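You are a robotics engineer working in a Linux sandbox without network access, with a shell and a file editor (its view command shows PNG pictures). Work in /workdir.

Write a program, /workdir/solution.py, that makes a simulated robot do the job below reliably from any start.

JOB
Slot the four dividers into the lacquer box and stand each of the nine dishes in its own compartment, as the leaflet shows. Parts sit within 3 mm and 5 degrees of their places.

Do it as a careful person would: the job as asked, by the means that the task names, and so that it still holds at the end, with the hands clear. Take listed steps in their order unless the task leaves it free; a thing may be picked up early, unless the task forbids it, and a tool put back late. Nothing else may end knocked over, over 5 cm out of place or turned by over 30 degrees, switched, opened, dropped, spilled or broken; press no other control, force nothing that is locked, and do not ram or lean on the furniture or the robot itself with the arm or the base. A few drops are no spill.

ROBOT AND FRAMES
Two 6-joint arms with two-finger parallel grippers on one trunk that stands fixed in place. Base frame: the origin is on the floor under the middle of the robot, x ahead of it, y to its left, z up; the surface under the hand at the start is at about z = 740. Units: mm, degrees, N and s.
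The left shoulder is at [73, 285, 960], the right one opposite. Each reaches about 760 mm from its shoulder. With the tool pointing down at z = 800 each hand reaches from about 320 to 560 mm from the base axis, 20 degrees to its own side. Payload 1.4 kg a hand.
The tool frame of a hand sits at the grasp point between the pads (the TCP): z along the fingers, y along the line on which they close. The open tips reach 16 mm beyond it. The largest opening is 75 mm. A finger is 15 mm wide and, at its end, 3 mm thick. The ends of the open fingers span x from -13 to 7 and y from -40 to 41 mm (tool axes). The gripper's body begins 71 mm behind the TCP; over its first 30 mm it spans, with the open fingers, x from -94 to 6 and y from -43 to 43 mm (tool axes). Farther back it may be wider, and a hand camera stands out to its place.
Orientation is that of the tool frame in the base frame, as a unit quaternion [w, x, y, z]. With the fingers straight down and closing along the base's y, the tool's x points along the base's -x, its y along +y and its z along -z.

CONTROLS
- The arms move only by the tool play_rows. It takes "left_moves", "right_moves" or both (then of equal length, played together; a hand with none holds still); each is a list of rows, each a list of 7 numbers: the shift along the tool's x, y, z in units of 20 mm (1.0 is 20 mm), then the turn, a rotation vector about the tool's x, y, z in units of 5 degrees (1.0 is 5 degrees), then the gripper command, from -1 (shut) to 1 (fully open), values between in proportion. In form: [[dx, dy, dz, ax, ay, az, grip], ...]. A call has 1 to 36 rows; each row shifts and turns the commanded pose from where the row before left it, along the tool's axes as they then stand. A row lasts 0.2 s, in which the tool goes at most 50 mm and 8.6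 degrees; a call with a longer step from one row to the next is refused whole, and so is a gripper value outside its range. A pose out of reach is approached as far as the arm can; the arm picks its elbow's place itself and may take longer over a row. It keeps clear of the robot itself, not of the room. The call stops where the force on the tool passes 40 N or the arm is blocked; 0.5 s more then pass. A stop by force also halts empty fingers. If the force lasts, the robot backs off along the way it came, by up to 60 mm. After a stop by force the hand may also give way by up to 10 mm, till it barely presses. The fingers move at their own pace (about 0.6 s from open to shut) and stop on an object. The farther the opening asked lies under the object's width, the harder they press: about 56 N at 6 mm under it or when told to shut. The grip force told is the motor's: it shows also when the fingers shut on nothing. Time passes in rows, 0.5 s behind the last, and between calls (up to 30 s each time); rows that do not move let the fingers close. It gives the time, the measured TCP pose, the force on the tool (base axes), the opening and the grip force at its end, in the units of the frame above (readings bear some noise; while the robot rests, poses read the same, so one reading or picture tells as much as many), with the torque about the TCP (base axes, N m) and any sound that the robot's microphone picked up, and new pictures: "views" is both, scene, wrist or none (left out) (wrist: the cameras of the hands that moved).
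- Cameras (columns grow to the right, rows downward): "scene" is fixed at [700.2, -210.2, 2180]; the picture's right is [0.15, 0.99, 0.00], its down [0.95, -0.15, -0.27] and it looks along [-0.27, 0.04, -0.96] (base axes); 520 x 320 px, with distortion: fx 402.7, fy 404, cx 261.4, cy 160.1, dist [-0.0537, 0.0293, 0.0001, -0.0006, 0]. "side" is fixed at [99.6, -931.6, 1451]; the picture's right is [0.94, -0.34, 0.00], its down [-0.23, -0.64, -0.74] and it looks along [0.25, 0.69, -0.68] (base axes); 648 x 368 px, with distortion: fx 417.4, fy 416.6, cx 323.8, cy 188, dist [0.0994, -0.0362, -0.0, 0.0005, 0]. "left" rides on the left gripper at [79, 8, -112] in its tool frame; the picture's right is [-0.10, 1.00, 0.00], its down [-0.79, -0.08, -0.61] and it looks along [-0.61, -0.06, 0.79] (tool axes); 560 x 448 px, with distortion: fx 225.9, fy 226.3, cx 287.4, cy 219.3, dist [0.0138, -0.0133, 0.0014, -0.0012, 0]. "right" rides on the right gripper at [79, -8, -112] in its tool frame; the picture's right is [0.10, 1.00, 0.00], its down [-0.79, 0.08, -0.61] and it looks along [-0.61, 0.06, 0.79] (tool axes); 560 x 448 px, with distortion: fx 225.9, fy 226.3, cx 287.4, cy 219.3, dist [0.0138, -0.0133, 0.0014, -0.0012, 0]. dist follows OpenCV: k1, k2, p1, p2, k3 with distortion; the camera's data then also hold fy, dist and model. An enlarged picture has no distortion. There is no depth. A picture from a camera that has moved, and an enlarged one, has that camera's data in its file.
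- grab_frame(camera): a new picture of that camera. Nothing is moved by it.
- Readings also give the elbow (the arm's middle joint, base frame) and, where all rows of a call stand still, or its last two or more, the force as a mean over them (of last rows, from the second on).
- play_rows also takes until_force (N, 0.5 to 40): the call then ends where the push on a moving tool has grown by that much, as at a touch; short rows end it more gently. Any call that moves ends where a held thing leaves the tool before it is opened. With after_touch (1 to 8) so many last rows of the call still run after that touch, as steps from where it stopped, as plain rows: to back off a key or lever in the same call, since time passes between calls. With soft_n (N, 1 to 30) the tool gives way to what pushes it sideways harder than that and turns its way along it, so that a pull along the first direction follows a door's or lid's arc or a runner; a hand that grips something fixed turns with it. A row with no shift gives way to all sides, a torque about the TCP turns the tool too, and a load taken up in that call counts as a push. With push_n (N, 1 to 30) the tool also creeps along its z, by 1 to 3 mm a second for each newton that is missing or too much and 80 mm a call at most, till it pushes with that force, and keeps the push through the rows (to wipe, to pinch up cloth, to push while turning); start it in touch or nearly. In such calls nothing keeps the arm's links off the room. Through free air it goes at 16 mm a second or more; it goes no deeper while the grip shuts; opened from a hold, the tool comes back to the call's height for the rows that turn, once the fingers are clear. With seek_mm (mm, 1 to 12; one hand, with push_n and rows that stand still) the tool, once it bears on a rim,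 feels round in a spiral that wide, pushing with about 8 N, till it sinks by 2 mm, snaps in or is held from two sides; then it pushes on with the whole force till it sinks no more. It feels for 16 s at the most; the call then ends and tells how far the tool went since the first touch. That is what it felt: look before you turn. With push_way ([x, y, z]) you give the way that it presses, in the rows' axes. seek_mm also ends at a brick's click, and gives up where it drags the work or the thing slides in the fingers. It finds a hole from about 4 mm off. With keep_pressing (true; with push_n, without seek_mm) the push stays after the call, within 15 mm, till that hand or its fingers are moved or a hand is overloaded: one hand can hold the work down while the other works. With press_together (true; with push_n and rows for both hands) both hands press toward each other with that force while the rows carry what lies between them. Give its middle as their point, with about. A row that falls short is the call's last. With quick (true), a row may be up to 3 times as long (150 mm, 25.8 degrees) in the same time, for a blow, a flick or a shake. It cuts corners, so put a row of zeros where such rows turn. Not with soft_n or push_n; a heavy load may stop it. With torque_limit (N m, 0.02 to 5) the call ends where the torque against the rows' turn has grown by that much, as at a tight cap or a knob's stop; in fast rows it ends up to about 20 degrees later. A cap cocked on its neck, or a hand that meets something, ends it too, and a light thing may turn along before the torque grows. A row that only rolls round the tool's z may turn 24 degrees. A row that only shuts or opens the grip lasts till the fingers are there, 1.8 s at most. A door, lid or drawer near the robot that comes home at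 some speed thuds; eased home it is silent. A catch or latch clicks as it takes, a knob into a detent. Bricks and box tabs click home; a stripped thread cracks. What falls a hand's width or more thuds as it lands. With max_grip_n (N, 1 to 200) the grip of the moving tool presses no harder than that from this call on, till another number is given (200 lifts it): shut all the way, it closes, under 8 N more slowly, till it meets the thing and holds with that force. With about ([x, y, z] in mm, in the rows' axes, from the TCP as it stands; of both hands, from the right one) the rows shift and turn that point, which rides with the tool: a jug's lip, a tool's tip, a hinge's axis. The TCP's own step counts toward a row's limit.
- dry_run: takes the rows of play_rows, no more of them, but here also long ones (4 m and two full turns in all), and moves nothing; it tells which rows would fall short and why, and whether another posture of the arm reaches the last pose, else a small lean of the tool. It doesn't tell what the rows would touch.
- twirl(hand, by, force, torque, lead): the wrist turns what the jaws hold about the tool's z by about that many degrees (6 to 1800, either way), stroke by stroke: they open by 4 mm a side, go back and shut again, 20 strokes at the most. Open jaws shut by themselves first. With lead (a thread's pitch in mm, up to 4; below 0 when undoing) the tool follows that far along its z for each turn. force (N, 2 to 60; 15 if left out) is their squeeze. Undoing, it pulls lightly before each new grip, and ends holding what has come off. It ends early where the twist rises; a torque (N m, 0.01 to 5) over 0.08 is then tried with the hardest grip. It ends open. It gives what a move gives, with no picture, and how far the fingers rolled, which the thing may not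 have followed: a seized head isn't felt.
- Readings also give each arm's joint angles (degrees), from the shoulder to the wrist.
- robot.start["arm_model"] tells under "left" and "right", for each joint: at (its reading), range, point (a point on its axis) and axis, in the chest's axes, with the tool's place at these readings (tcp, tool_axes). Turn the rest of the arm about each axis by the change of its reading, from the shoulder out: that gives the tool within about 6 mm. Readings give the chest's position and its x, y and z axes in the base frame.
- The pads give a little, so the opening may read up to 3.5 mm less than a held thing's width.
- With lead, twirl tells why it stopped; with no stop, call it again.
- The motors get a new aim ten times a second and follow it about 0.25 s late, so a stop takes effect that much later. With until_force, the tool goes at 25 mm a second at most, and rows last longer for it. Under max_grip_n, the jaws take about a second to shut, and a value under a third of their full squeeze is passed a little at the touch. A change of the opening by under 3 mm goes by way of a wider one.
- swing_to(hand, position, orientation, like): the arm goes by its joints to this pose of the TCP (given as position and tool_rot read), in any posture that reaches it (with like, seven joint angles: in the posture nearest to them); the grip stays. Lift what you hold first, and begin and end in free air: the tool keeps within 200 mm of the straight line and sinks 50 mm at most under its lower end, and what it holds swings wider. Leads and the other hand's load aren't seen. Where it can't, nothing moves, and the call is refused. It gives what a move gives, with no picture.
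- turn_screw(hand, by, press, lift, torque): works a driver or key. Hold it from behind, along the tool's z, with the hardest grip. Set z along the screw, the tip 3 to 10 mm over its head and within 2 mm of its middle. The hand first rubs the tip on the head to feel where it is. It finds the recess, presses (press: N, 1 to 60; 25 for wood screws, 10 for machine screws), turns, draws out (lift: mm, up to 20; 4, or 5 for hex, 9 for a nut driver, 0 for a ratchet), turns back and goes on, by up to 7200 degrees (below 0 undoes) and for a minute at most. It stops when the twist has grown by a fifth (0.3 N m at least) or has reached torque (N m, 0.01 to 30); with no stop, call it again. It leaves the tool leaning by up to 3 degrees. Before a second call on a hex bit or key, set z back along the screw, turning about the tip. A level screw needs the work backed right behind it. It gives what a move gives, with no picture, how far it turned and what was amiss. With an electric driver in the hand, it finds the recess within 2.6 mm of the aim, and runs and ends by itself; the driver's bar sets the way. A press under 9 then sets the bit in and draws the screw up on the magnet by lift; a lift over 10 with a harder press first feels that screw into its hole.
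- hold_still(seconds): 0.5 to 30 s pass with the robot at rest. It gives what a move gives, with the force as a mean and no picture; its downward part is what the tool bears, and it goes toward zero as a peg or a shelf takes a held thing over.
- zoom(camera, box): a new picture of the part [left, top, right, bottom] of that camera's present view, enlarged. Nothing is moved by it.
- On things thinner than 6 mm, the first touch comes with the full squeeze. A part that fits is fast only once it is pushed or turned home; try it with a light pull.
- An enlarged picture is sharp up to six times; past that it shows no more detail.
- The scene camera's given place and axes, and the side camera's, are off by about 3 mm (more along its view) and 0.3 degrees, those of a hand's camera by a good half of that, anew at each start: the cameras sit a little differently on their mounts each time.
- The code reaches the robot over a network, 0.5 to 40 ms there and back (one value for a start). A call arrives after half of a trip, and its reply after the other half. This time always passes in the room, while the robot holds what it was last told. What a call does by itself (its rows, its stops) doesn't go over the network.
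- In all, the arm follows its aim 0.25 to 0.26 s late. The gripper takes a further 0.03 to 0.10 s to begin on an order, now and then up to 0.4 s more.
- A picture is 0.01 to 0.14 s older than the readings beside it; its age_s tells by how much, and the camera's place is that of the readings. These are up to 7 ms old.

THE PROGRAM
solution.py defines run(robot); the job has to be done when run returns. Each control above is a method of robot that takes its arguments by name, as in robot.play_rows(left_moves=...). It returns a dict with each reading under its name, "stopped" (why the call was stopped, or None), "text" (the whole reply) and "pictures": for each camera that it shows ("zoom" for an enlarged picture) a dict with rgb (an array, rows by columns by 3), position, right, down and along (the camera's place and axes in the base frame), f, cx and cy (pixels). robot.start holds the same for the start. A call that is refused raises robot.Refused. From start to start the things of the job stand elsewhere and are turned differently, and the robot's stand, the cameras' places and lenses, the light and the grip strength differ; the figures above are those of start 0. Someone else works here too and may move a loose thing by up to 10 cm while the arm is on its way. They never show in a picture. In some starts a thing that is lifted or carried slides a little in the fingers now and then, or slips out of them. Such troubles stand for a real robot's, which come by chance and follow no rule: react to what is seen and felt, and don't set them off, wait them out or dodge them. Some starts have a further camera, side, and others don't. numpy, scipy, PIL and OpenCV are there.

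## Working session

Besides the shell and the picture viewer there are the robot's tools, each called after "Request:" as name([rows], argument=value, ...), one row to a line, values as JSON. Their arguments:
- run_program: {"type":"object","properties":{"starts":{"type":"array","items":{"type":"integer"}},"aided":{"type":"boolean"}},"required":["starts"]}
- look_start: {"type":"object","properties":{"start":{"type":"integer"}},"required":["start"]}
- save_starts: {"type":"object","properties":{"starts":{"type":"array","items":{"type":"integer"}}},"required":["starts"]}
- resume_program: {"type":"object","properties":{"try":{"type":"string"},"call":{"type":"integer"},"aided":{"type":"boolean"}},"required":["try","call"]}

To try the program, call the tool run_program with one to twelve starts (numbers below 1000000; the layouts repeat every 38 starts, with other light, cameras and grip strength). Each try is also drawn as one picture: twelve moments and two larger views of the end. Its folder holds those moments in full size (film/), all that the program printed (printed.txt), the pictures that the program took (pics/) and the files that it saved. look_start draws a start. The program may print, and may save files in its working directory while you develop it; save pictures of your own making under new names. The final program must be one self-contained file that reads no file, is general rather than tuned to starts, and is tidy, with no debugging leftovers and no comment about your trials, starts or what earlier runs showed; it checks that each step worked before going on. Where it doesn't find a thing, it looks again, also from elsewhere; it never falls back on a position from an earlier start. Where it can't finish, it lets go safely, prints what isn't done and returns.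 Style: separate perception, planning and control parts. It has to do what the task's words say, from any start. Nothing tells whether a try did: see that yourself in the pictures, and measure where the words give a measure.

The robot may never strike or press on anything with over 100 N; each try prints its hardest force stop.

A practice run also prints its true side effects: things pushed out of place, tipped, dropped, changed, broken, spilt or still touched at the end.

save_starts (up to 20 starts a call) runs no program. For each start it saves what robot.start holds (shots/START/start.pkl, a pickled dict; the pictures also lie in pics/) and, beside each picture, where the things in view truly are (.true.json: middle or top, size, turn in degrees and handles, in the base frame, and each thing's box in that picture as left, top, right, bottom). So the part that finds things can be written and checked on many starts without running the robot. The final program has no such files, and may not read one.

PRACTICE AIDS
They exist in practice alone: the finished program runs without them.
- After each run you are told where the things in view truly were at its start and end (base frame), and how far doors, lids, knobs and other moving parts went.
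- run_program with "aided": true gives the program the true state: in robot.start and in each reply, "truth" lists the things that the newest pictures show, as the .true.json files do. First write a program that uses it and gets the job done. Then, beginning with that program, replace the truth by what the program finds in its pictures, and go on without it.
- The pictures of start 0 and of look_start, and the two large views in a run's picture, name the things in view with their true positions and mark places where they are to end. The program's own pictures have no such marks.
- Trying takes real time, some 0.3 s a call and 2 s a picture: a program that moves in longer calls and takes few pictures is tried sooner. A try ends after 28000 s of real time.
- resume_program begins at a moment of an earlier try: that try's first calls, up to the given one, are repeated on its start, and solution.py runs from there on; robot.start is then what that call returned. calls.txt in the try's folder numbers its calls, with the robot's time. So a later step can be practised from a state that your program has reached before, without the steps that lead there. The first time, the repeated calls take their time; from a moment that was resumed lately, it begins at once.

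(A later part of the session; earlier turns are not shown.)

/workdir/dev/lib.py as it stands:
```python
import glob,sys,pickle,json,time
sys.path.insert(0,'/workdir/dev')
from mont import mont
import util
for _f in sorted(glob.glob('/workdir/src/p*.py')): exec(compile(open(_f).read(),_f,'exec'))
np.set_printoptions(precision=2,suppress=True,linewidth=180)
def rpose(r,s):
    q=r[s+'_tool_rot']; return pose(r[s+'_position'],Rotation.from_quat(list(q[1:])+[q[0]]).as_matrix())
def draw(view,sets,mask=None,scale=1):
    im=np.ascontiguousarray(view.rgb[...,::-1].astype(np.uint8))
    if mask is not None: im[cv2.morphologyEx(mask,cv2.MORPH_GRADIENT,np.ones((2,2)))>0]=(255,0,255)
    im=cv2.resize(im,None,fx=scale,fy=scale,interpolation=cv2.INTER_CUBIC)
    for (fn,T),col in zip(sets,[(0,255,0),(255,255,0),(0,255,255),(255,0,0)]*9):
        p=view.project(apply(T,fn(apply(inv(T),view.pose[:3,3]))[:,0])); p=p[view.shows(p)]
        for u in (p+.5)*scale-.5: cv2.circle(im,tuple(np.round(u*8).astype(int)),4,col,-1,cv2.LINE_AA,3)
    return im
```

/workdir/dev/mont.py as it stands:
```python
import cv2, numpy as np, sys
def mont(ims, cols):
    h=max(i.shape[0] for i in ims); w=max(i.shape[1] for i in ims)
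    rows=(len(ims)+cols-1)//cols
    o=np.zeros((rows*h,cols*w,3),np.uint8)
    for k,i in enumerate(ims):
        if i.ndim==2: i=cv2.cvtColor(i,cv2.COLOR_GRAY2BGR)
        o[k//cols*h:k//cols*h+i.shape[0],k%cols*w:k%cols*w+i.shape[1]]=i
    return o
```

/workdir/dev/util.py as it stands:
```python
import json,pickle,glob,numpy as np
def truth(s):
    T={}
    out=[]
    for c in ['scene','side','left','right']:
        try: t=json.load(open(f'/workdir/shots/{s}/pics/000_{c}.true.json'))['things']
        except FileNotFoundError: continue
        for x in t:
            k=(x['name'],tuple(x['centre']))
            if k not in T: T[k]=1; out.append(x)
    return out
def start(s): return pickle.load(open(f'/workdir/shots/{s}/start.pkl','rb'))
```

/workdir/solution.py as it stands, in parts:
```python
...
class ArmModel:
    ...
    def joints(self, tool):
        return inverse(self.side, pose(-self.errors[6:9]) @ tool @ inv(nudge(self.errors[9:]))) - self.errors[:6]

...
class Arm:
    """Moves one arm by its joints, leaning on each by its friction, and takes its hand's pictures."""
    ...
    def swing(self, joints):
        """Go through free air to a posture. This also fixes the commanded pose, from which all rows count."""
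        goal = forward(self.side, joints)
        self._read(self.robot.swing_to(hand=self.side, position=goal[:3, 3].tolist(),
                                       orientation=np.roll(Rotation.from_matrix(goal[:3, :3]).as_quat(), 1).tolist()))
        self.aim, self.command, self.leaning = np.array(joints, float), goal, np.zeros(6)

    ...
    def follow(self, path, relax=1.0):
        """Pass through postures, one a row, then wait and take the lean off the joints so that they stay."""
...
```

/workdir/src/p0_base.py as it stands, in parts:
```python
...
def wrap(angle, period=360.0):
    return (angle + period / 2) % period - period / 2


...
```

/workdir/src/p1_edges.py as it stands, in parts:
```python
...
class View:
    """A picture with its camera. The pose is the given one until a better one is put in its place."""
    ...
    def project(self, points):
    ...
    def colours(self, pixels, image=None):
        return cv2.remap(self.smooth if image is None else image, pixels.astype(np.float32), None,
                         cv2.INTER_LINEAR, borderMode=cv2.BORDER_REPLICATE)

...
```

View /workdir/dev/a.png

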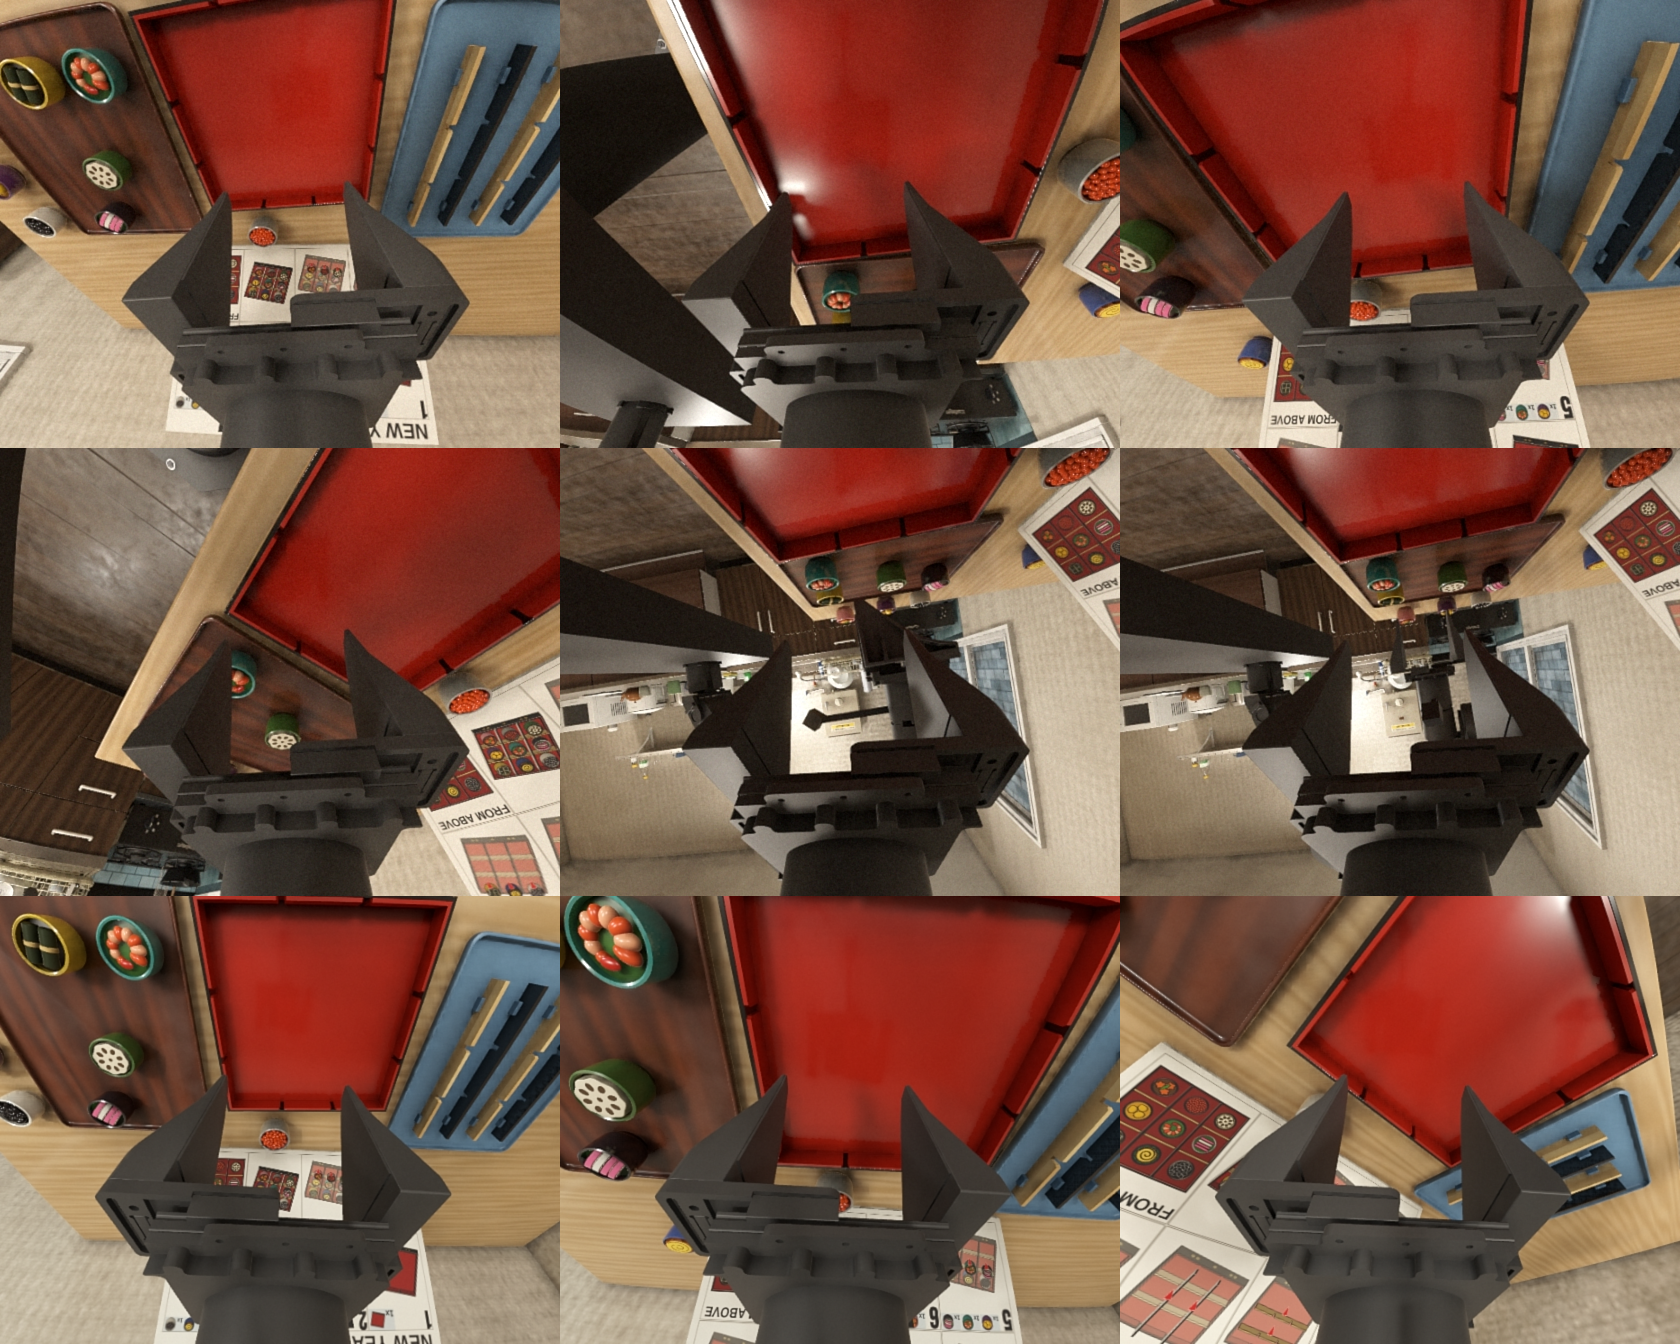

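```bash
cd /workdir/dev && cat > t4.py <<'E'
from lib import *
from collections import Counter
c=Counter()
for s in range(38):
    T=util.truth(s); c.update(set(t['name'] for t in T))
    g=lambda n:[t for t in T if n in t['name']]
    b=g('lacquer')[0]; l=g('leaflet'); st=g('serving'); dt=g('divider tray')
    f=lambda t:'%4d %4d %4d'%(t[0]['centre'][0]-b['centre'][0],t[0]['centre'][1]-b['centre'][1],wrap(t[0]['yaw']+90,180)) if t else '     -        '
    print(s,b['centre'][:2],b['yaw'],'| leaf',f(l),l[0]['size'] if l else '','| serv',f(st),'| div',f(dt))
print(c)
E
python3 t4.py; python3 - <<'E'
import sys; sys.path.insert(0,'/workdir/dev')
from mont import mont
import cv2
cv2.imwrite('/workdir/dev/a.png',mont([cv2.imread(f'/workdir/shots/{s}/pics/000_scene.png') for s in (1,6,7,12,15,17,22,24,28,32,34,36)],3))
E
```

```text
0 [368.0, -85.0] -87.0 | leaf      -          | serv   47 -290    0 | div   38  278    3
1 [370.0, -55.0] -91.0 | leaf      -          | serv   45 -270    0 | div   27  296    0
2 [490.0, 6.0] -5.0 | leaf      -          | serv  -25 -281    0 | div  -25  279    0
3 [415.0, 1.0] -87.0 | leaf      -          | serv   33 -275    0 | div   50  284    0
4 [315.0, -43.0] -95.0 | leaf      -          | serv   50 -282    0 | div   50  278    0
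5 [388.0, -90.0] -88.0 | leaf      -          | serv   27 -285    0 | div   19  284    3
6 [415.0, -40.0] -94.0 | leaf      -          | serv   50 -285    0 | div   51  283    2
7 [416.0, 3.0] -88.0 | leaf      -          | serv   49 -278    0 | div   38  293    0
8 [424.0, -6.0] -90.0 | leaf      -          | serv   41 -269    0 | div   27  295   -4
9 [420.0, -95.0] -90.0 | leaf      -          | serv   45 -280    0 | div   47  285   -3
10 [457.0, -40.0] -93.0 | leaf      -          | serv   51 -280    0 | div   60  276   -1
11 [376.0, -29.0] -90.0 | leaf      -          | serv   39 -296    0 | div   39  264    0
12 [446.0, -6.0] -91.0 | leaf      -          | serv   69 -269    0 | div   69  291    0
13 [363.0, -40.0] -90.0 | leaf      -          | serv   52 -285    0 | div   57  284   -1
14 [423.0, 49.0] -91.0 | leaf      -          | serv   42 -274    0 | div   42  286    0
15 [346.0, -47.0] 87.0 | leaf      -          | serv   19 -278    0 | div   10  292   -5
16 [371.0, -45.0] -92.0 | leaf      -          | serv   44 -280    0 | div   28  285    7
17 [461.0, 48.0] -87.0 | leaf      -          | serv   54 -273    0 | div   47  295   -8
18 [360.0, -39.0] -88.0 | leaf      -          | serv   55 -286    0 | div   55  274    0
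19 [399.0, -31.0] -90.0 | leaf      -          | serv   66 -294    0 | div   66  266    0
20 [361.0, -103.0] -90.0 | leaf      -          | serv   54 -272    0 | div   43  297   -4
21 [302.0, -49.0] -89.0 | leaf      -          | serv   63 -276    0 | div   63  284    0
22 [532.0, 0.0] -90.0 | leaf      -          | serv   33 -275    0 | div   33  285    0
23 [370.0, 55.0] -90.0 | leaf      -          | serv   45 -280    0 | div   36  285    2
24 [466.0, -95.0] -91.0 | leaf      -          | serv   49 -280    0 | div   35  292   -3
25 [405.0, 9.0] -91.0 | leaf      -          | serv   60 -284    0 | div   56  288   -5
26 [414.0, 2.0] -91.0 | leaf      -          | serv   51 -277    0 | div   34  295    1
27 [352.0, -57.0] -90.0 | leaf      -          | serv   63 -268    0 | div   63  292    0
28 [404.0, -47.0] -92.0 | leaf      -          | serv   61 -278    0 | div   58  287    3
29 [331.0, -53.0] -90.0 | leaf      -          | serv   34 -272    0 | div   32  295   -2
30 [412.0, 0.0] -87.0 | leaf      -          | serv   53 -275    0 | div   44  297    2
31 [311.0, 13.0] -88.0 | leaf      -          | serv   54 -288    0 | div   36  274   -1
32 [510.0, 52.0] -84.0 | leaf      -          | serv      -         | div   61  291    1
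33 [404.0, -98.0] -93.0 | leaf      -          | serv   11 -277    0 | div   11  283    0
34 [506.0, -43.0] 97.0 | leaf      -          | serv    9 -282    0 | div    9  278    0
35 [300.0, 1.0] -92.0 | leaf      -          | serv   65 -276    0 | div   60  284   -1
36 [405.0, -32.0] 179.0 | leaf      -          | serv   60 -293    0 | div   60  267    0
37 [412.0, -1.0] -89.0 | leaf      -          | serv   53 -274    0 | div   48  290   -3
Counter({'prawn dish': 38, 'divider tray': 38, 'egg roll dish': 38, 'fish cake dish': 38, 'black bean dish': 38, 'lacquer box': 38, 'salmon roe dish': 38, 'plain divider': 38, 'chestnut dish': 38, 'black divider': 38, 'carrot dish': 38, 'lotus root dish': 38, 'kelp roll dish': 38, 'serving tray': 37})
```

View /workdir/dev/a.png

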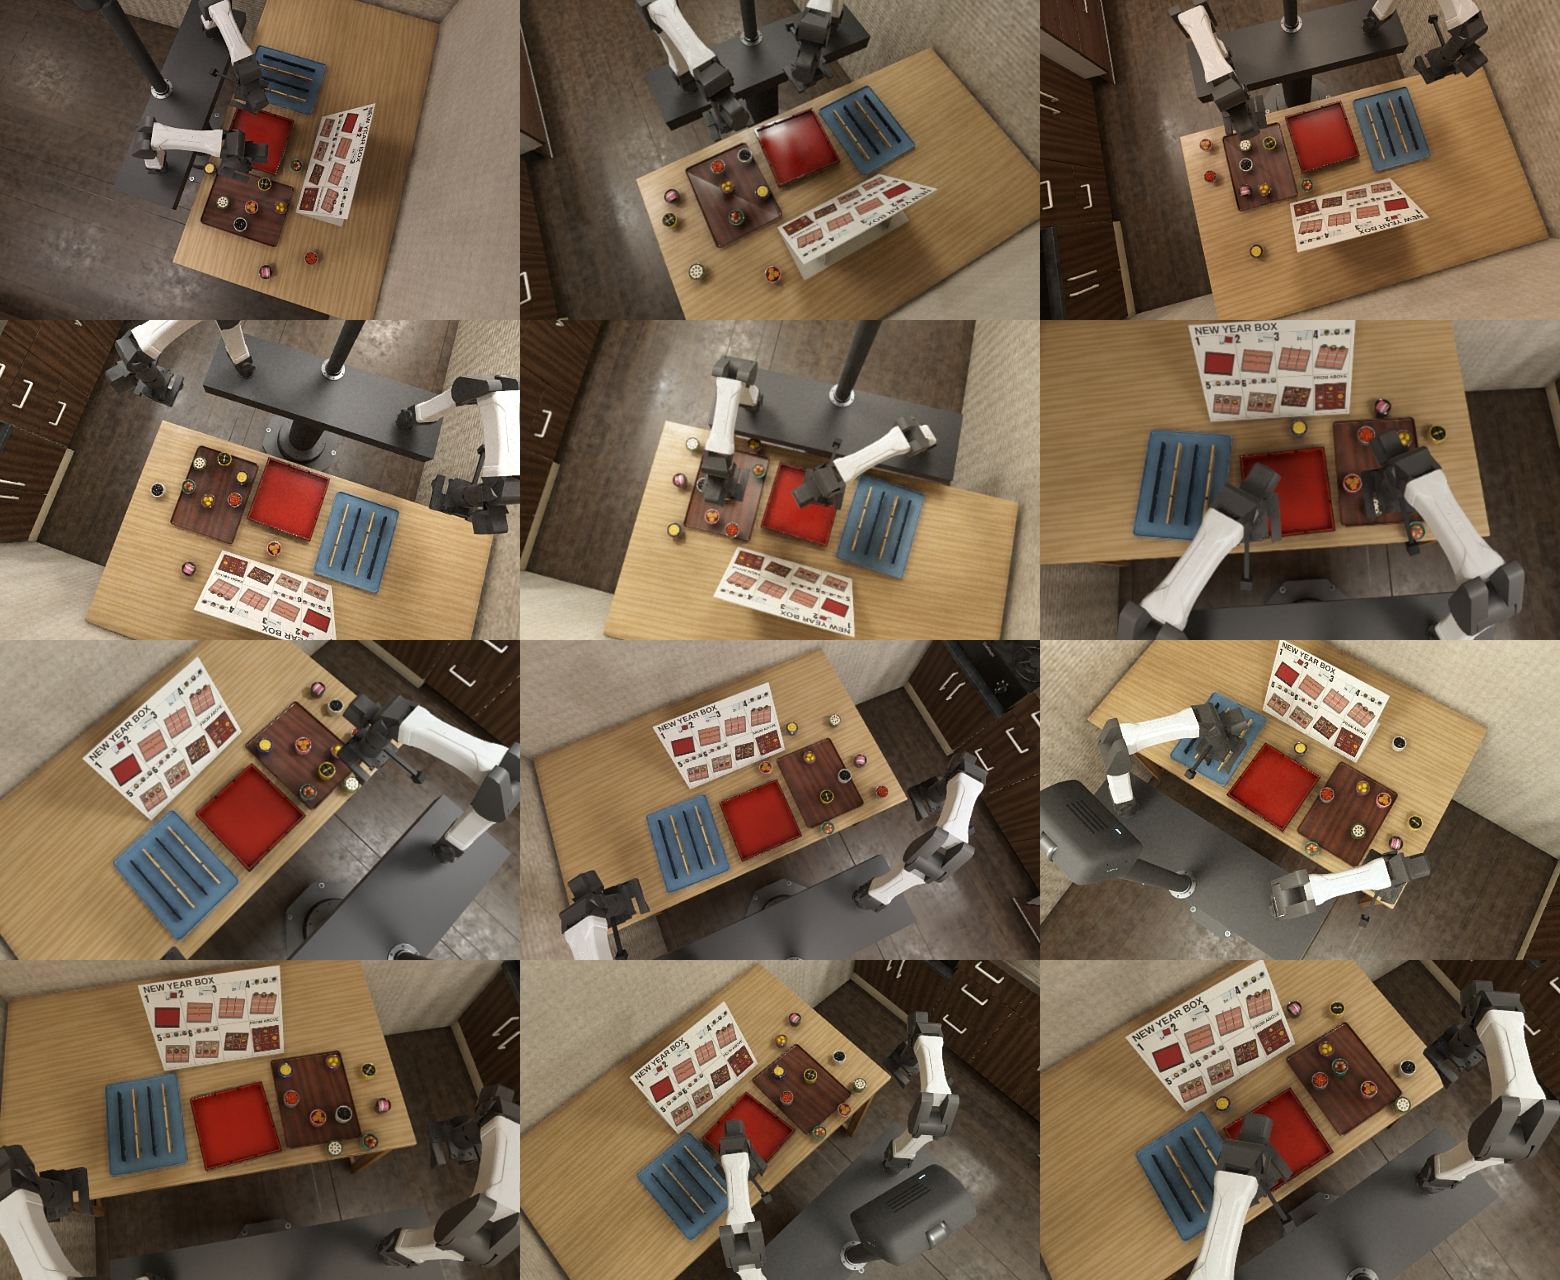

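```bash
cd /workdir && cp dev/exp.py dev/exp_fine.py && cat > dev/exp.py <<'E'


import pickle
def run(robot):
    arms=[Arm(robot,s) for s in('left','right')]
    park={'left':np.array([95,-25,125,80,0,0.]),'right':np.array([-100,-10,115,75,0,0.])}
    def jgo(A,q,**k):
        n=int(np.abs(q-A.aim).max()/5)+2; t=np.linspace(0,1,n+3)[1:]; t=t*t*(3-2*t)
        A.follow([A.aim+(q-A.aim)*u for u in t],**k)
    for A in arms:
        A.swing(A.joints+[0,-2,0,0,0,0]); jgo(A,np.r_[A.joints[0],park['right'][1:]]); jgo(A,park[A.side])
    r=robot.grab_frame(camera='scene')
    log={'scene':r['pictures']['scene'],'truth':r['truth'],'tiles':[robot.zoom(camera='scene',box=[j*170,i*104,j*170+180,i*104+112])['pictures']['zoom'] for i in range(3) for j in range(3)]}
    pickle.dump(log,open('log.pkl','wb'))
    print(' '*3000)
E
cat src/p*.py dev/exp.py > solution.py; cd dev; python3 - <<'E'
from lib import *
P=np.array([[*util.start(s)['left_position'],*util.start(s)['right_position']] for s in range(38)])
print(P.min(0),P.max(0))
print(set(util.start(s)['pictures']['scene']['rgb'].shape for s in range(38)))
L=pickle.load(open('/workdir/runs/008_start0/log.pkl','rb')); print(L.keys(),type(L['scene']),L['tiles'][0].keys(), L['tiles'][0]['rgb'].shape if 'rgb' in L['tiles'][0] else None)
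E
```

```text
[ 262.8  -12.1  955.4  180.5 -618.   957.1] [ 324.3  444.  1014.3  352.2 -149.  1023. ]
{(320, 520, 3)}
dict_keys(['scene', 'tiles', 'truth']) <class 'dict'> dict_keys(['position', 'right', 'down', 'along', 'f', 'cx', 'cy', 'age_s', 'rgb']) (321, 520, 3)
```

Request:
run_program(starts=[6,7,12,17,22,24,28,34], aided=true)

```text
start 6: the program ran to its end; ended at 22 s after 16 calls; force stops 0; side effects: none; picture: runs/010_start6/film.png
truly, at the start (base frame, mm): lacquer box middle [415.0, -40.0, 755.0], turned -94.0 degrees; plain divider middle [465.0, 268.0, 755.0], turned 2.0 degrees; black divider middle [463.0, 318.0, 755.0], turned 2.0 degrees; plain divider middle [469.0, 168.0, 755.0], turned 2.0 degrees; black divider middle [467.0, 218.0, 755.0], turned 2.0 degrees; black bean dish middle [370.0, -228.0, 764.0], turned -57.0 degrees; egg roll dish middle [522.0, -230.0, 764.0], turned 175.0 degrees; kelp roll dish middle [466.0, -554.0, 760.0], turned -168.0 degrees; fish cake dish middle [390.0, -520.0, 760.0], turned -80.0 degrees; prawn dish middle [562.0, -348.0, 764.0], turned 174.0 degrees; chestnut dish middle [448.0, -333.0, 764.0], turned -20.0 degrees; lotus root dish middle [661.0, -533.0, 760.0], turned 26.0 degrees; salmon roe dish middle [366.0, -332.0, 764.0], turned 49.0 degrees; carrot dish middle [779.0, -320.0, 760.0], turned -56.0 degrees; serving tray middle [465.0, -325.0, 746.0], turned -90.0 degrees; divider tray middle [466.0, 243.0, 746.0], turned -88.0 degrees
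truly, at the end (base frame, mm): lacquer box middle [415.0, -40.0, 755.0], turned -94.0 degrees; plain divider middle [465.0, 268.0, 755.0], turned 2.0 degrees; black divider middle [463.0, 318.0, 755.0], turned 2.0 degrees; plain divider middle [469.0, 168.0, 755.0], turned 2.0 degrees; black divider middle [467.0, 218.0, 755.0], turned 2.0 degrees; black bean dish middle [370.0, -228.0, 764.0], turned -57.0 degrees; egg roll dish middle [522.0, -230.0, 764.0], turned 175.0 degrees; kelp roll dish middle [466.0, -554.0, 760.0], turned -168.0 degrees; fish cake dish middle [390.0, -520.0, 760.0], turned -80.0 degrees; prawn dish middle [562.0, -348.0, 764.0], turned 174.0 degrees; chestnut dish middle [448.0, -333.0, 764.0], turned -20.0 degrees; lotus root dish middle [661.0, -533.0, 760.0], turned 26.0 degrees; salmon roe dish middle [366.0, -332.0, 764.0], turned 49.0 degrees; carrot dish middle [779.0, -320.0, 760.0], turned -56.0 degrees

start 7: the program ran to its end; ended at 18 s after 16 calls; force stops 0; side effects: none; picture: runs/010_start7/film.png
truly, at the start (base frame, mm): lacquer box middle [416.0, 3.0, 755.0], turned -88.0 degrees; plain divider middle [454.0, 321.0, 755.0], turned 0.0 degrees; black divider middle [454.0, 371.0, 755.0], turned 0.0 degrees; plain divider middle [455.0, 221.0, 755.0], turned 0.0 degrees; black divider middle [454.0, 271.0, 755.0], turned 0.0 degrees; black bean dish middle [452.0, -322.0, 764.0], turned 3.0 degrees; egg roll dish middle [787.0, -362.0, 760.0], turned -42.0 degrees; kelp roll dish middle [391.0, -210.0, 764.0], turned 16.0 degrees; fish cake dish middle [551.0, -350.0, 764.0], turned 88.0 degrees; prawn dish middle [593.0, -108.0, 760.0], turned -22.0 degrees; chestnut dish middle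 [565.0, -275.0, 764.0], turned 95.0 degrees; lotus root dish middle [374.0, -306.0, 764.0], turned -126.0 degrees; salmon roe dish middle [460.0, -473.0, 760.0], turned 70.0 degrees; carrot dish middle [329.0, -463.0, 760.0], turned 112.0 degrees; divider tray middle [454.0, 296.0, 746.0], turned -90.0 degrees; serving tray middle [465.0, -275.0, 746.0], turned -90.0 degrees
truly, at the end (base frame, mm): lacquer box middle [416.0, 3.0, 755.0], turned -88.0 degrees; plain divider middle [454.0, 321.0, 755.0], turned 0.0 degrees; black divider middle [454.0, 371.0, 755.0], turned 0.0 degrees; plain divider middle [455.0, 221.0, 755.0], turned 0.0 degrees; black divider middle [454.0, 271.0, 755.0], turned 0.0 degrees; black bean dish middle [452.0, -322.0, 764.0], turned 3.0 degrees; egg roll dish middle [787.0, -362.0, 760.0], turned -42.0 degrees; kelp roll dish middle [391.0, -210.0, 764.0], turned 16.0 degrees; fish cake dish middle [551.0, -350.0, 764.0], turned 88.0 degrees; prawn dish middle [593.0, -108.0, 760.0], turned -22.0 degrees; chestnut dish middle [565.0, -275.0, 764.0], turned 95.0 degrees; lotus root dish middle [374.0, -306.0, 764.0], turned -126.0 degrees; salmon roe dish middle [460.0, -473.0, 760.0], turned 70.0 degrees; carrot dish middle [329.0, -463.0, 760.0], turned 112.0 degrees

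start 12: the program ran to its end; ended at 17 s after 16 calls; force stops 0; side effects: none; picture: runs/010_start12/film.png
truly, at the start (base frame, mm): lacquer box middle [446.0, -6.0, 755.0], turned -91.0 degrees; plain divider middle [515.0, 310.0, 755.0], turned 0.0 degrees; black divider middle [515.0, 360.0, 755.0], turned 0.0 degrees; plain divider middle [515.0, 210.0, 755.0], turned 0.0 degrees; black divider middle [515.0, 260.0, 755.0], turned 0.0 degrees; black bean dish middle [571.0, -478.0, 760.0], turned -38.0 degrees; egg roll dish middle [428.0, -196.0, 764.0], turned -23.0 degrees; kelp roll dish middle [383.0, -280.0, 764.0], turned 99.0 degrees; fish cake dish middle [801.0, -270.0, 760.0], turned -99.0 degrees; prawn dish middle [523.0, -372.0, 764.0], turned 43.0 degrees; chestnut dish middle [550.0, -285.0, 764.0], turned 125.0 degrees; lotus root dish middle [428.0, -363.0, 764.0], turned -112.0 degrees; salmon roe dish middle [515.0, -193.0, 764.0], turned 169.0 degrees; carrot dish middle [636.0, -2.0, 760.0], turned -89.0 degrees; divider tray middle [515.0, 285.0, 746.0], turned -90.0 degrees; serving tray middle [515.0, -275.0, 746.0], turned -90.0 degrees
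truly, at the end (base frame, mm): lacquer box middle [446.0, -6.0, 755.0], turned -91.0 degrees; plain divider middle [515.0, 310.0, 755.0], turned 0.0 degrees; black divider middle [515.0, 360.0, 755.0], turned 0.0 degrees; plain divider middle [515.0, 210.0, 755.0], turned 0.0 degrees; black divider middle [515.0, 260.0, 755.0], turned 0.0 degrees; black bean dish middle [571.0, -478.0, 760.0], turned -38.0 degrees; egg roll dish middle [428.0, -196.0, 764.0], turned -23.0 degrees; kelp roll dish middle [383.0, -280.0, 764.0], turned 99.0 degrees; fish cake dish middle [801.0, -270.0, 760.0], turned -99.0 degrees; prawn dish middle [523.0, -372.0, 764.0], turned 43.0 degrees; chestnut dish middle [550.0, -285.0, 764.0], turned 125.0 degrees; lotus root dish middle [428.0, -363.0, 764.0], turned -112.0 degrees; salmon roe dish middle [515.0, -193.0, 764.0], turned 169.0 degrees; carrot dish middle [636.0, -2.0, 760.0], turned -89.0 degrees

start 17: the program ran to its end; ended at 22 s after 16 calls; force stops 0; side effects: none; picture: runs/010_start17/film.png
truly, at the start (base frame, mm): lacquer box middle [461.0, 48.0, 755.0], turned -87.0 degrees; plain divider middle [511.0, 368.0, 755.0], turned -8.0 degrees; black divider middle [518.0, 418.0, 755.0], turned -8.0 degrees; plain divider middle [498.0, 269.0, 755.0], turned -8.0 degrees; black divider middle [505.0, 319.0, 755.0], turned -8.0 degrees; black bean dish middle [491.0, -275.0, 764.0], turned 148.0 degrees; egg roll dish middle [649.0, 1.0, 760.0], turned 107.0 degrees; kelp roll dish middle [609.0, -405.0, 760.0], turned -163.0 degrees; fish cake dish middle [700.0, -252.0, 762.0], turned -42.0 degrees; prawn dish middle [330.0, -302.0, 762.0], turned 96.0 degrees; chestnut dish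 middle [598.0, -300.0, 764.0], turned 28.0 degrees; lotus root dish middle [403.0, -193.0, 764.0], turned 116.0 degrees; salmon roe dish middle [615.0, -193.0, 764.0], turned 93.0 degrees; carrot dish middle [474.0, -139.0, 764.0], turned 64.0 degrees; serving tray middle [515.0, -225.0, 746.0], turned -90.0 degrees; divider tray middle [508.0, 343.0, 746.0], turned -98.0 degrees
truly, at the end (base frame, mm): lacquer box middle [461.0, 48.0, 755.0], turned -87.0 degrees; plain divider middle [511.0, 368.0, 755.0], turned -8.0 degrees; black divider middle [518.0, 418.0, 755.0], turned -8.0 degrees; plain divider middle [498.0, 269.0, 755.0], turned -8.0 degrees; black divider middle [505.0, 319.0, 755.0], turned -8.0 degrees; black bean dish middle [491.0, -275.0, 764.0], turned 148.0 degrees; egg roll dish middle [649.0, 1.0, 760.0], turned 107.0 degrees; kelp roll dish middle [609.0, -405.0, 760.0], turned -163.0 degrees; fish cake dish middle [700.0, -252.0, 762.0], turned -42.0 degrees; prawn dish middle [330.0, -302.0, 762.0], turned 96.0 degrees; chestnut dish middle [598.0, -300.0, 764.0], turned 28.0 degrees; lotus root dish middle [403.0, -193.0, 764.0], turned 116.0 degrees; salmon roe dish middle [615.0, -193.0, 764.0], turned 93.0 degrees; carrot dish middle [474.0, -139.0, 764.0], turned 64.0 degrees

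start 22: the program ran to its end; ended at 18 s after 16 calls; force stops 0; side effects: none; picture: runs/010_start22/film.png
truly, at the start (base frame, mm): lacquer box middle [532.0, 0.0, 755.0], turned -90.0 degrees; plain divider middle [565.0, 310.0, 755.0], turned 0.0 degrees; black divider middle [565.0, 360.0, 755.0], turned 0.0 degrees; plain divider middle [565.0, 210.0, 755.0], turned 0.0 degrees; black divider middle [565.0, 260.0, 755.0], turned 0.0 degrees; black bean dish middle [604.0, -471.0, 760.0], turned 4.0 degrees; egg roll dish middle [665.0, -193.0, 764.0], turned -53.0 degrees; kelp roll dish middle [465.0, -275.0, 764.0], turned -16.0 degrees; fish cake dish middle [692.0, -477.0, 760.0], turned 93.0 degrees; prawn dish middle [456.0, -178.0, 764.0], turned -156.0 degrees; chestnut dish middle [483.0, -351.0, 764.0], turned 87.0 degrees; lotus root dish middle [380.0, -297.0, 762.0], turned 175.0 degrees; salmon roe dish middle [477.0, -444.0, 760.0], turned -12.0 degrees; carrot dish middle [579.0, -284.0, 764.0], turned -100.0 degrees; serving tray middle [565.0, -275.0, 746.0], turned -90.0 degrees; divider tray middle [565.0, 285.0, 746.0], turned -90.0 degrees
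truly, at the end (base frame, mm): lacquer box middle [532.0, 0.0, 755.0], turned -90.0 degrees; plain divider middle [565.0, 310.0, 755.0], turned 0.0 degrees; black divider middle [565.0, 360.0, 755.0], turned 0.0 degrees; plain divider middle [565.0, 210.0, 755.0], turned 0.0 degrees; black divider middle [565.0, 260.0, 755.0], turned 0.0 degrees; black bean dish middle [604.0, -471.0, 760.0], turned 4.0 degrees; egg roll dish middle [665.0, -193.0, 764.0], turned -53.0 degrees; kelp roll dish middle [465.0, -275.0, 764.0], turned -16.0 degrees; fish cake dish middle [692.0, -477.0, 760.0], turned 93.0 degrees; prawn dish middle [456.0, -178.0, 764.0], turned -156.0 degrees; chestnut dish middle [483.0, -351.0, 764.0], turned 87.0 degrees; lotus root dish middle [380.0, -297.0, 762.0], turned 175.0 degrees; salmon roe dish middle [477.0, -444.0, 760.0], turned -12.0 degrees; carrot dish middle [579.0, -284.0, 764.0], turned -100.0 degrees

start 24: the program ran to its end; ended at 18 s after 16 calls; force stops 0; side effects: none; picture: runs/010_start24/film.png
truly, at the start (base frame, mm): lacquer box middle [466.0, -95.0, 755.0], turned -91.0 degrees; plain divider middle [503.0, 222.0, 755.0], turned -3.0 degrees; black divider middle [505.0, 272.0, 755.0], turned -3.0 degrees; plain divider middle [498.0, 122.0, 755.0], turned -3.0 degrees; black divider middle [500.0, 172.0, 755.0], turned -3.0 degrees; black bean dish middle [490.0, -471.0, 764.0], turned 160.0 degrees; egg roll dish middle [765.0, -366.0, 760.0], turned -79.0 degrees; kelp roll dish middle [442.0, -367.0, 764.0], turned -102.0 degrees; fish cake dish middle [522.0, -560.0, 760.0], turned -122.0 degrees; prawn dish middle [330.0, -316.0, 762.0], turned 117.0 degrees; chestnut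 dish middle [615.0, -375.0, 764.0], turned 95.0 degrees; lotus root dish middle [727.0, -546.0, 760.0], turned 29.0 degrees; salmon roe dish middle [372.0, -576.0, 760.0], turned -89.0 degrees; carrot dish middle [649.0, -198.0, 760.0], turned -17.0 degrees; divider tray middle [501.0, 197.0, 746.0], turned -93.0 degrees; serving tray middle [515.0, -375.0, 746.0], turned -90.0 degrees
truly, at the end (base frame, mm): lacquer box middle [466.0, -95.0, 755.0], turned -91.0 degrees; plain divider middle [503.0, 222.0, 755.0], turned -3.0 degrees; black divider middle [505.0, 272.0, 755.0], turned -3.0 degrees; plain divider middle [498.0, 122.0, 755.0], turned -3.0 degrees; black divider middle [500.0, 172.0, 755.0], turned -3.0 degrees; black bean dish middle [490.0, -471.0, 764.0], turned 160.0 degrees; egg roll dish middle [765.0, -366.0, 760.0], turned -79.0 degrees; kelp roll dish middle [442.0, -367.0, 764.0], turned -102.0 degrees; fish cake dish middle [522.0, -560.0, 760.0], turned -122.0 degrees; prawn dish middle [330.0, -316.0, 762.0], turned 117.0 degrees; chestnut dish middle [615.0, -375.0, 764.0], turned 95.0 degrees; lotus root dish middle [727.0, -546.0, 760.0], turned 29.0 degrees; salmon roe dish middle [372.0, -576.0, 760.0], turned -89.0 degrees; carrot dish middle [649.0, -198.0, 760.0], turned -17.0 degrees

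start 28: the program ran to its end; ended at 19 s after 16 calls; force stops 0; side effects: none; picture: runs/010_start28/film.png
truly, at the start (base frame, mm): lacquer box middle [404.0, -47.0, 755.0], turned -92.0 degrees; plain divider middle [461.0, 265.0, 755.0], turned 3.0 degrees; black divider middle [458.0, 315.0, 755.0], turned 3.0 degrees; plain divider middle [466.0, 166.0, 755.0], turned 3.0 degrees; black divider middle [463.0, 215.0, 755.0], turned 3.0 degrees; black bean dish middle [793.0, -356.0, 760.0], turned -21.0 degrees; egg roll dish middle [577.0, -54.0, 760.0], turned 96.0 degrees; kelp roll dish middle [552.0, -546.0, 760.0], turned 169.0 degrees; fish cake dish middle [450.0, -522.0, 760.0], turned 16.0 degrees; prawn dish middle [280.0, -284.0, 762.0], turned -64.0 degrees; chestnut dish middle [565.0, -325.0, 764.0], turned 95.0 degrees; lotus root dish middle [418.0, -389.0, 764.0], turned 167.0 degrees; salmon roe dish middle [475.0, -228.0, 764.0], turned -63.0 degrees; carrot dish middle [565.0, -411.0, 764.0], turned 122.0 degrees; divider tray middle [462.0, 240.0, 746.0], turned -87.0 degrees; serving tray middle [465.0, -325.0, 746.0], turned -90.0 degrees
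truly, at the end (base frame, mm): lacquer box middle [404.0, -47.0, 755.0], turned -92.0 degrees; plain divider middle [461.0, 265.0, 755.0], turned 3.0 degrees; black divider middle [458.0, 315.0, 755.0], turned 3.0 degrees; plain divider middle [466.0, 166.0, 755.0], turned 3.0 degrees; black divider middle [463.0, 215.0, 755.0], turned 3.0 degrees; black bean dish middle [793.0, -356.0, 760.0], turned -21.0 degrees; egg roll dish middle [577.0, -54.0, 760.0], turned 96.0 degrees; kelp roll dish middle [552.0, -546.0, 760.0], turned 169.0 degrees; fish cake dish middle [450.0, -522.0, 760.0], turned 16.0 degrees; prawn dish middle [280.0, -284.0, 762.0], turned -64.0 degrees; chestnut dish middle [565.0, -325.0, 764.0], turned 95.0 degrees; lotus root dish middle [418.0, -389.0, 764.0], turned 167.0 degrees; salmon roe dish middle [475.0, -228.0, 764.0], turned -63.0 degrees; carrot dish middle [565.0, -411.0, 764.0], turned 122.0 degrees

start 34: the program ran to its end; ended at 19 s after 16 calls; force stops 0; side effects: none; picture: runs/010_start34/film.png
truly, at the start (base frame, mm): lacquer box middle [506.0, -43.0, 755.0], turned 97.0 degrees; plain divider middle [515.0, 260.0, 755.0], turned 0.0 degrees; black divider middle [515.0, 310.0, 755.0], turned 0.0 degrees; plain divider middle [515.0, 160.0, 755.0], turned 0.0 degrees; black divider middle [515.0, 210.0, 755.0], turned 0.0 degrees; black bean dish middle [501.0, -520.0, 760.0], turned 141.0 degrees; egg roll dish middle [615.0, -296.0, 764.0], turned -40.0 degrees; kelp roll dish middle [520.0, -376.0, 764.0], turned 115.0 degrees; fish cake dish middle [753.0, -517.0, 760.0], turned -84.0 degrees; prawn dish middle [330.0, -236.0, 762.0], turned -156.0 degrees; chestnut dish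 middle [716.0, -403.0, 760.0], turned 166.0 degrees; lotus root dish middle [362.0, -489.0, 760.0], turned 17.0 degrees; salmon roe dish middle [515.0, -243.0, 764.0], turned 169.0 degrees; carrot dish middle [330.0, -367.0, 762.0], turned 117.0 degrees; divider tray middle [515.0, 235.0, 746.0], turned -90.0 degrees; serving tray middle [515.0, -325.0, 746.0], turned -90.0 degrees
truly, at the end (base frame, mm): lacquer box middle [506.0, -43.0, 755.0], turned 97.0 degrees; plain divider middle [515.0, 260.0, 755.0], turned 0.0 degrees; black divider middle [515.0, 310.0, 755.0], turned 0.0 degrees; plain divider middle [515.0, 160.0, 755.0], turned 0.0 degrees; black divider middle [515.0, 210.0, 755.0], turned 0.0 degrees; black bean dish middle [501.0, -520.0, 760.0], turned 141.0 degrees; egg roll dish middle [615.0, -296.0, 764.0], turned -40.0 degrees; kelp roll dish middle [520.0, -376.0, 764.0], turned 115.0 degrees; fish cake dish middle [753.0, -517.0, 760.0], turned -84.0 degrees; prawn dish middle [330.0, -236.0, 762.0], turned -156.0 degrees; chestnut dish middle [716.0, -403.0, 760.0], turned 166.0 degrees; lotus root dish middle [362.0, -489.0, 760.0], turned 17.0 degrees; salmon roe dish middle [515.0, -243.0, 764.0], turned 169.0 degrees; carrot dish middle [330.0, -367.0, 762.0], turned 117.0 degrees
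```

```bash
cd /workdir/dev && cat > t5.py <<'E'
from lib import *
# rectify the leaflet from the tiles
def ortho(tiles,pts):
    out=np.zeros(pts.shape[:2]+(3,),np.float32); best=np.zeros(pts.shape[:2])
    for v in tiles:
        p=v.project(pts); m=np.minimum(p,v.size-1-p).min(-1); k=m>best
        out[k]=v.colours(p,v.rgb)[k]; best[k]=m[k]
    return out
ims=[];ims2=[]
for r in sorted(glob.glob('/workdir/runs/010_*')+glob.glob('/workdir/runs/008_*')):
    L=pickle.load(open(r+'/log.pkl','rb')); tiles=[View(t) for t in L['tiles']]
    g=np.stack(np.meshgrid(np.arange(1000,100,-2.),np.arange(650,-750,-2.),[770.],indexing='ij'),-1)[:,:,0]
    ims.append(ortho(tiles,g)[...,::-1].astype(np.uint8))
    for t in L['truth']:
        if 'dish' in t['name']:
            c=t['centre']; g=np.stack(np.meshgrid(c[0]+np.arange(45,-45,-.6),c[1]+np.arange(45,-45,-.6),[c[2]+15.],indexing='ij'),-1)[:,:,0]
            ims2.append(ortho(tiles,g)[...,::-1].astype(np.uint8))
cv2.imwrite('a.png',mont(ims[2:6],2)); cv2.imwrite('b.png',mont(ims2,9))
E
python3 t5.py
```

```text
(no output)
```

View /workdir/dev/a.png

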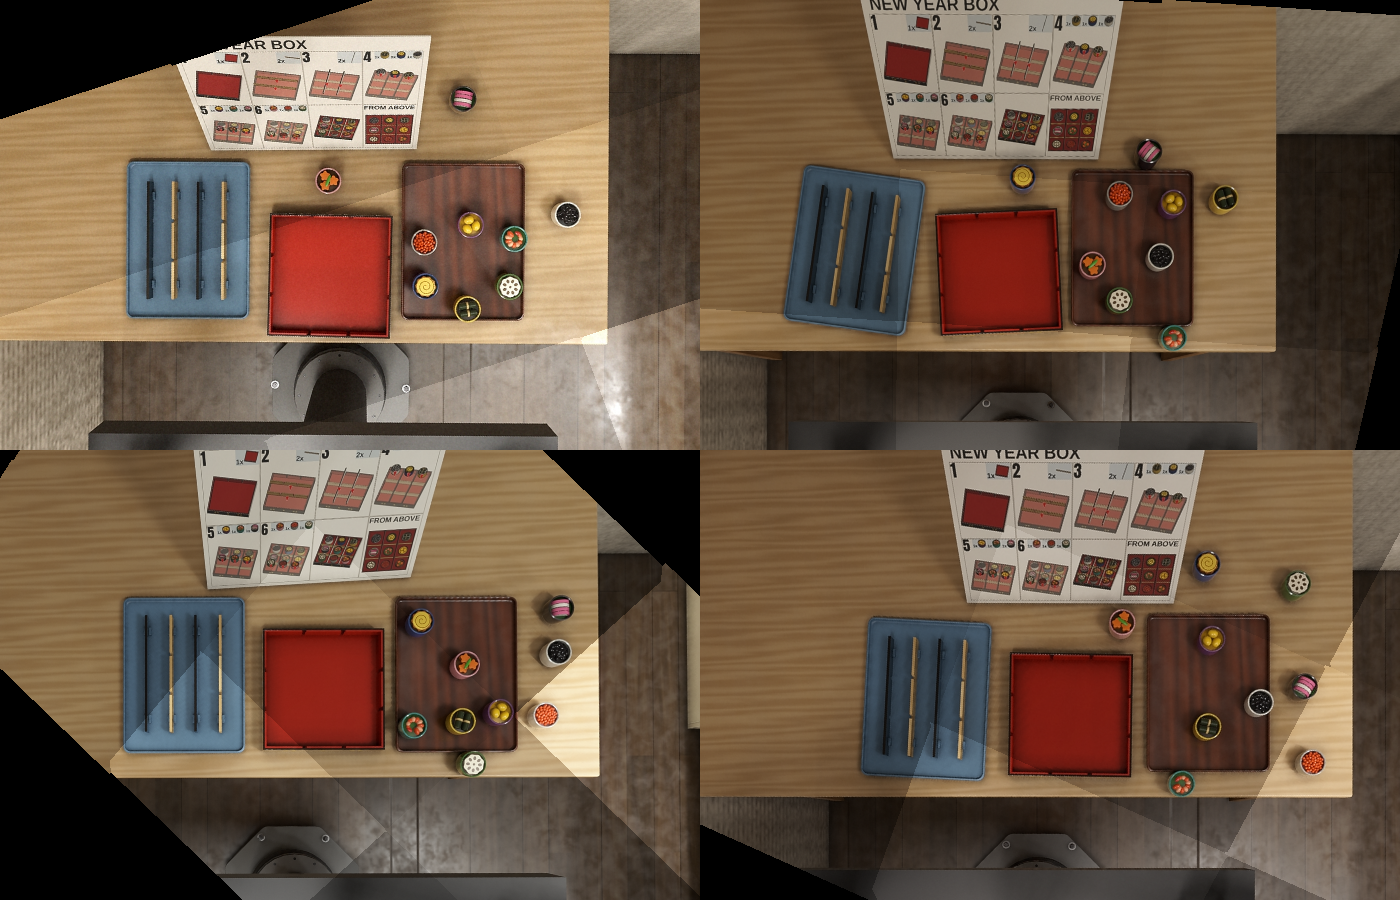

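View /workdir/dev/b.png

```text
read_image /workdir/dev/b.png failed: ret.returncode=1, ret.stderr=b'convert: the picture is 1350x4200 pixels; each side may be at most 4096\n'
```

```bash
cd /workdir/dev && python3 - <<'E'
import re
s=open('t5.py').read()
s=s.replace("for t in L['truth']:","for t in sorted({t['name']:t for t in L['truth']}.values(),key=lambda t:t['name']):")
open('t5.py','w').write(s)
E
python3 t5.py
```

```text
(no output)
```

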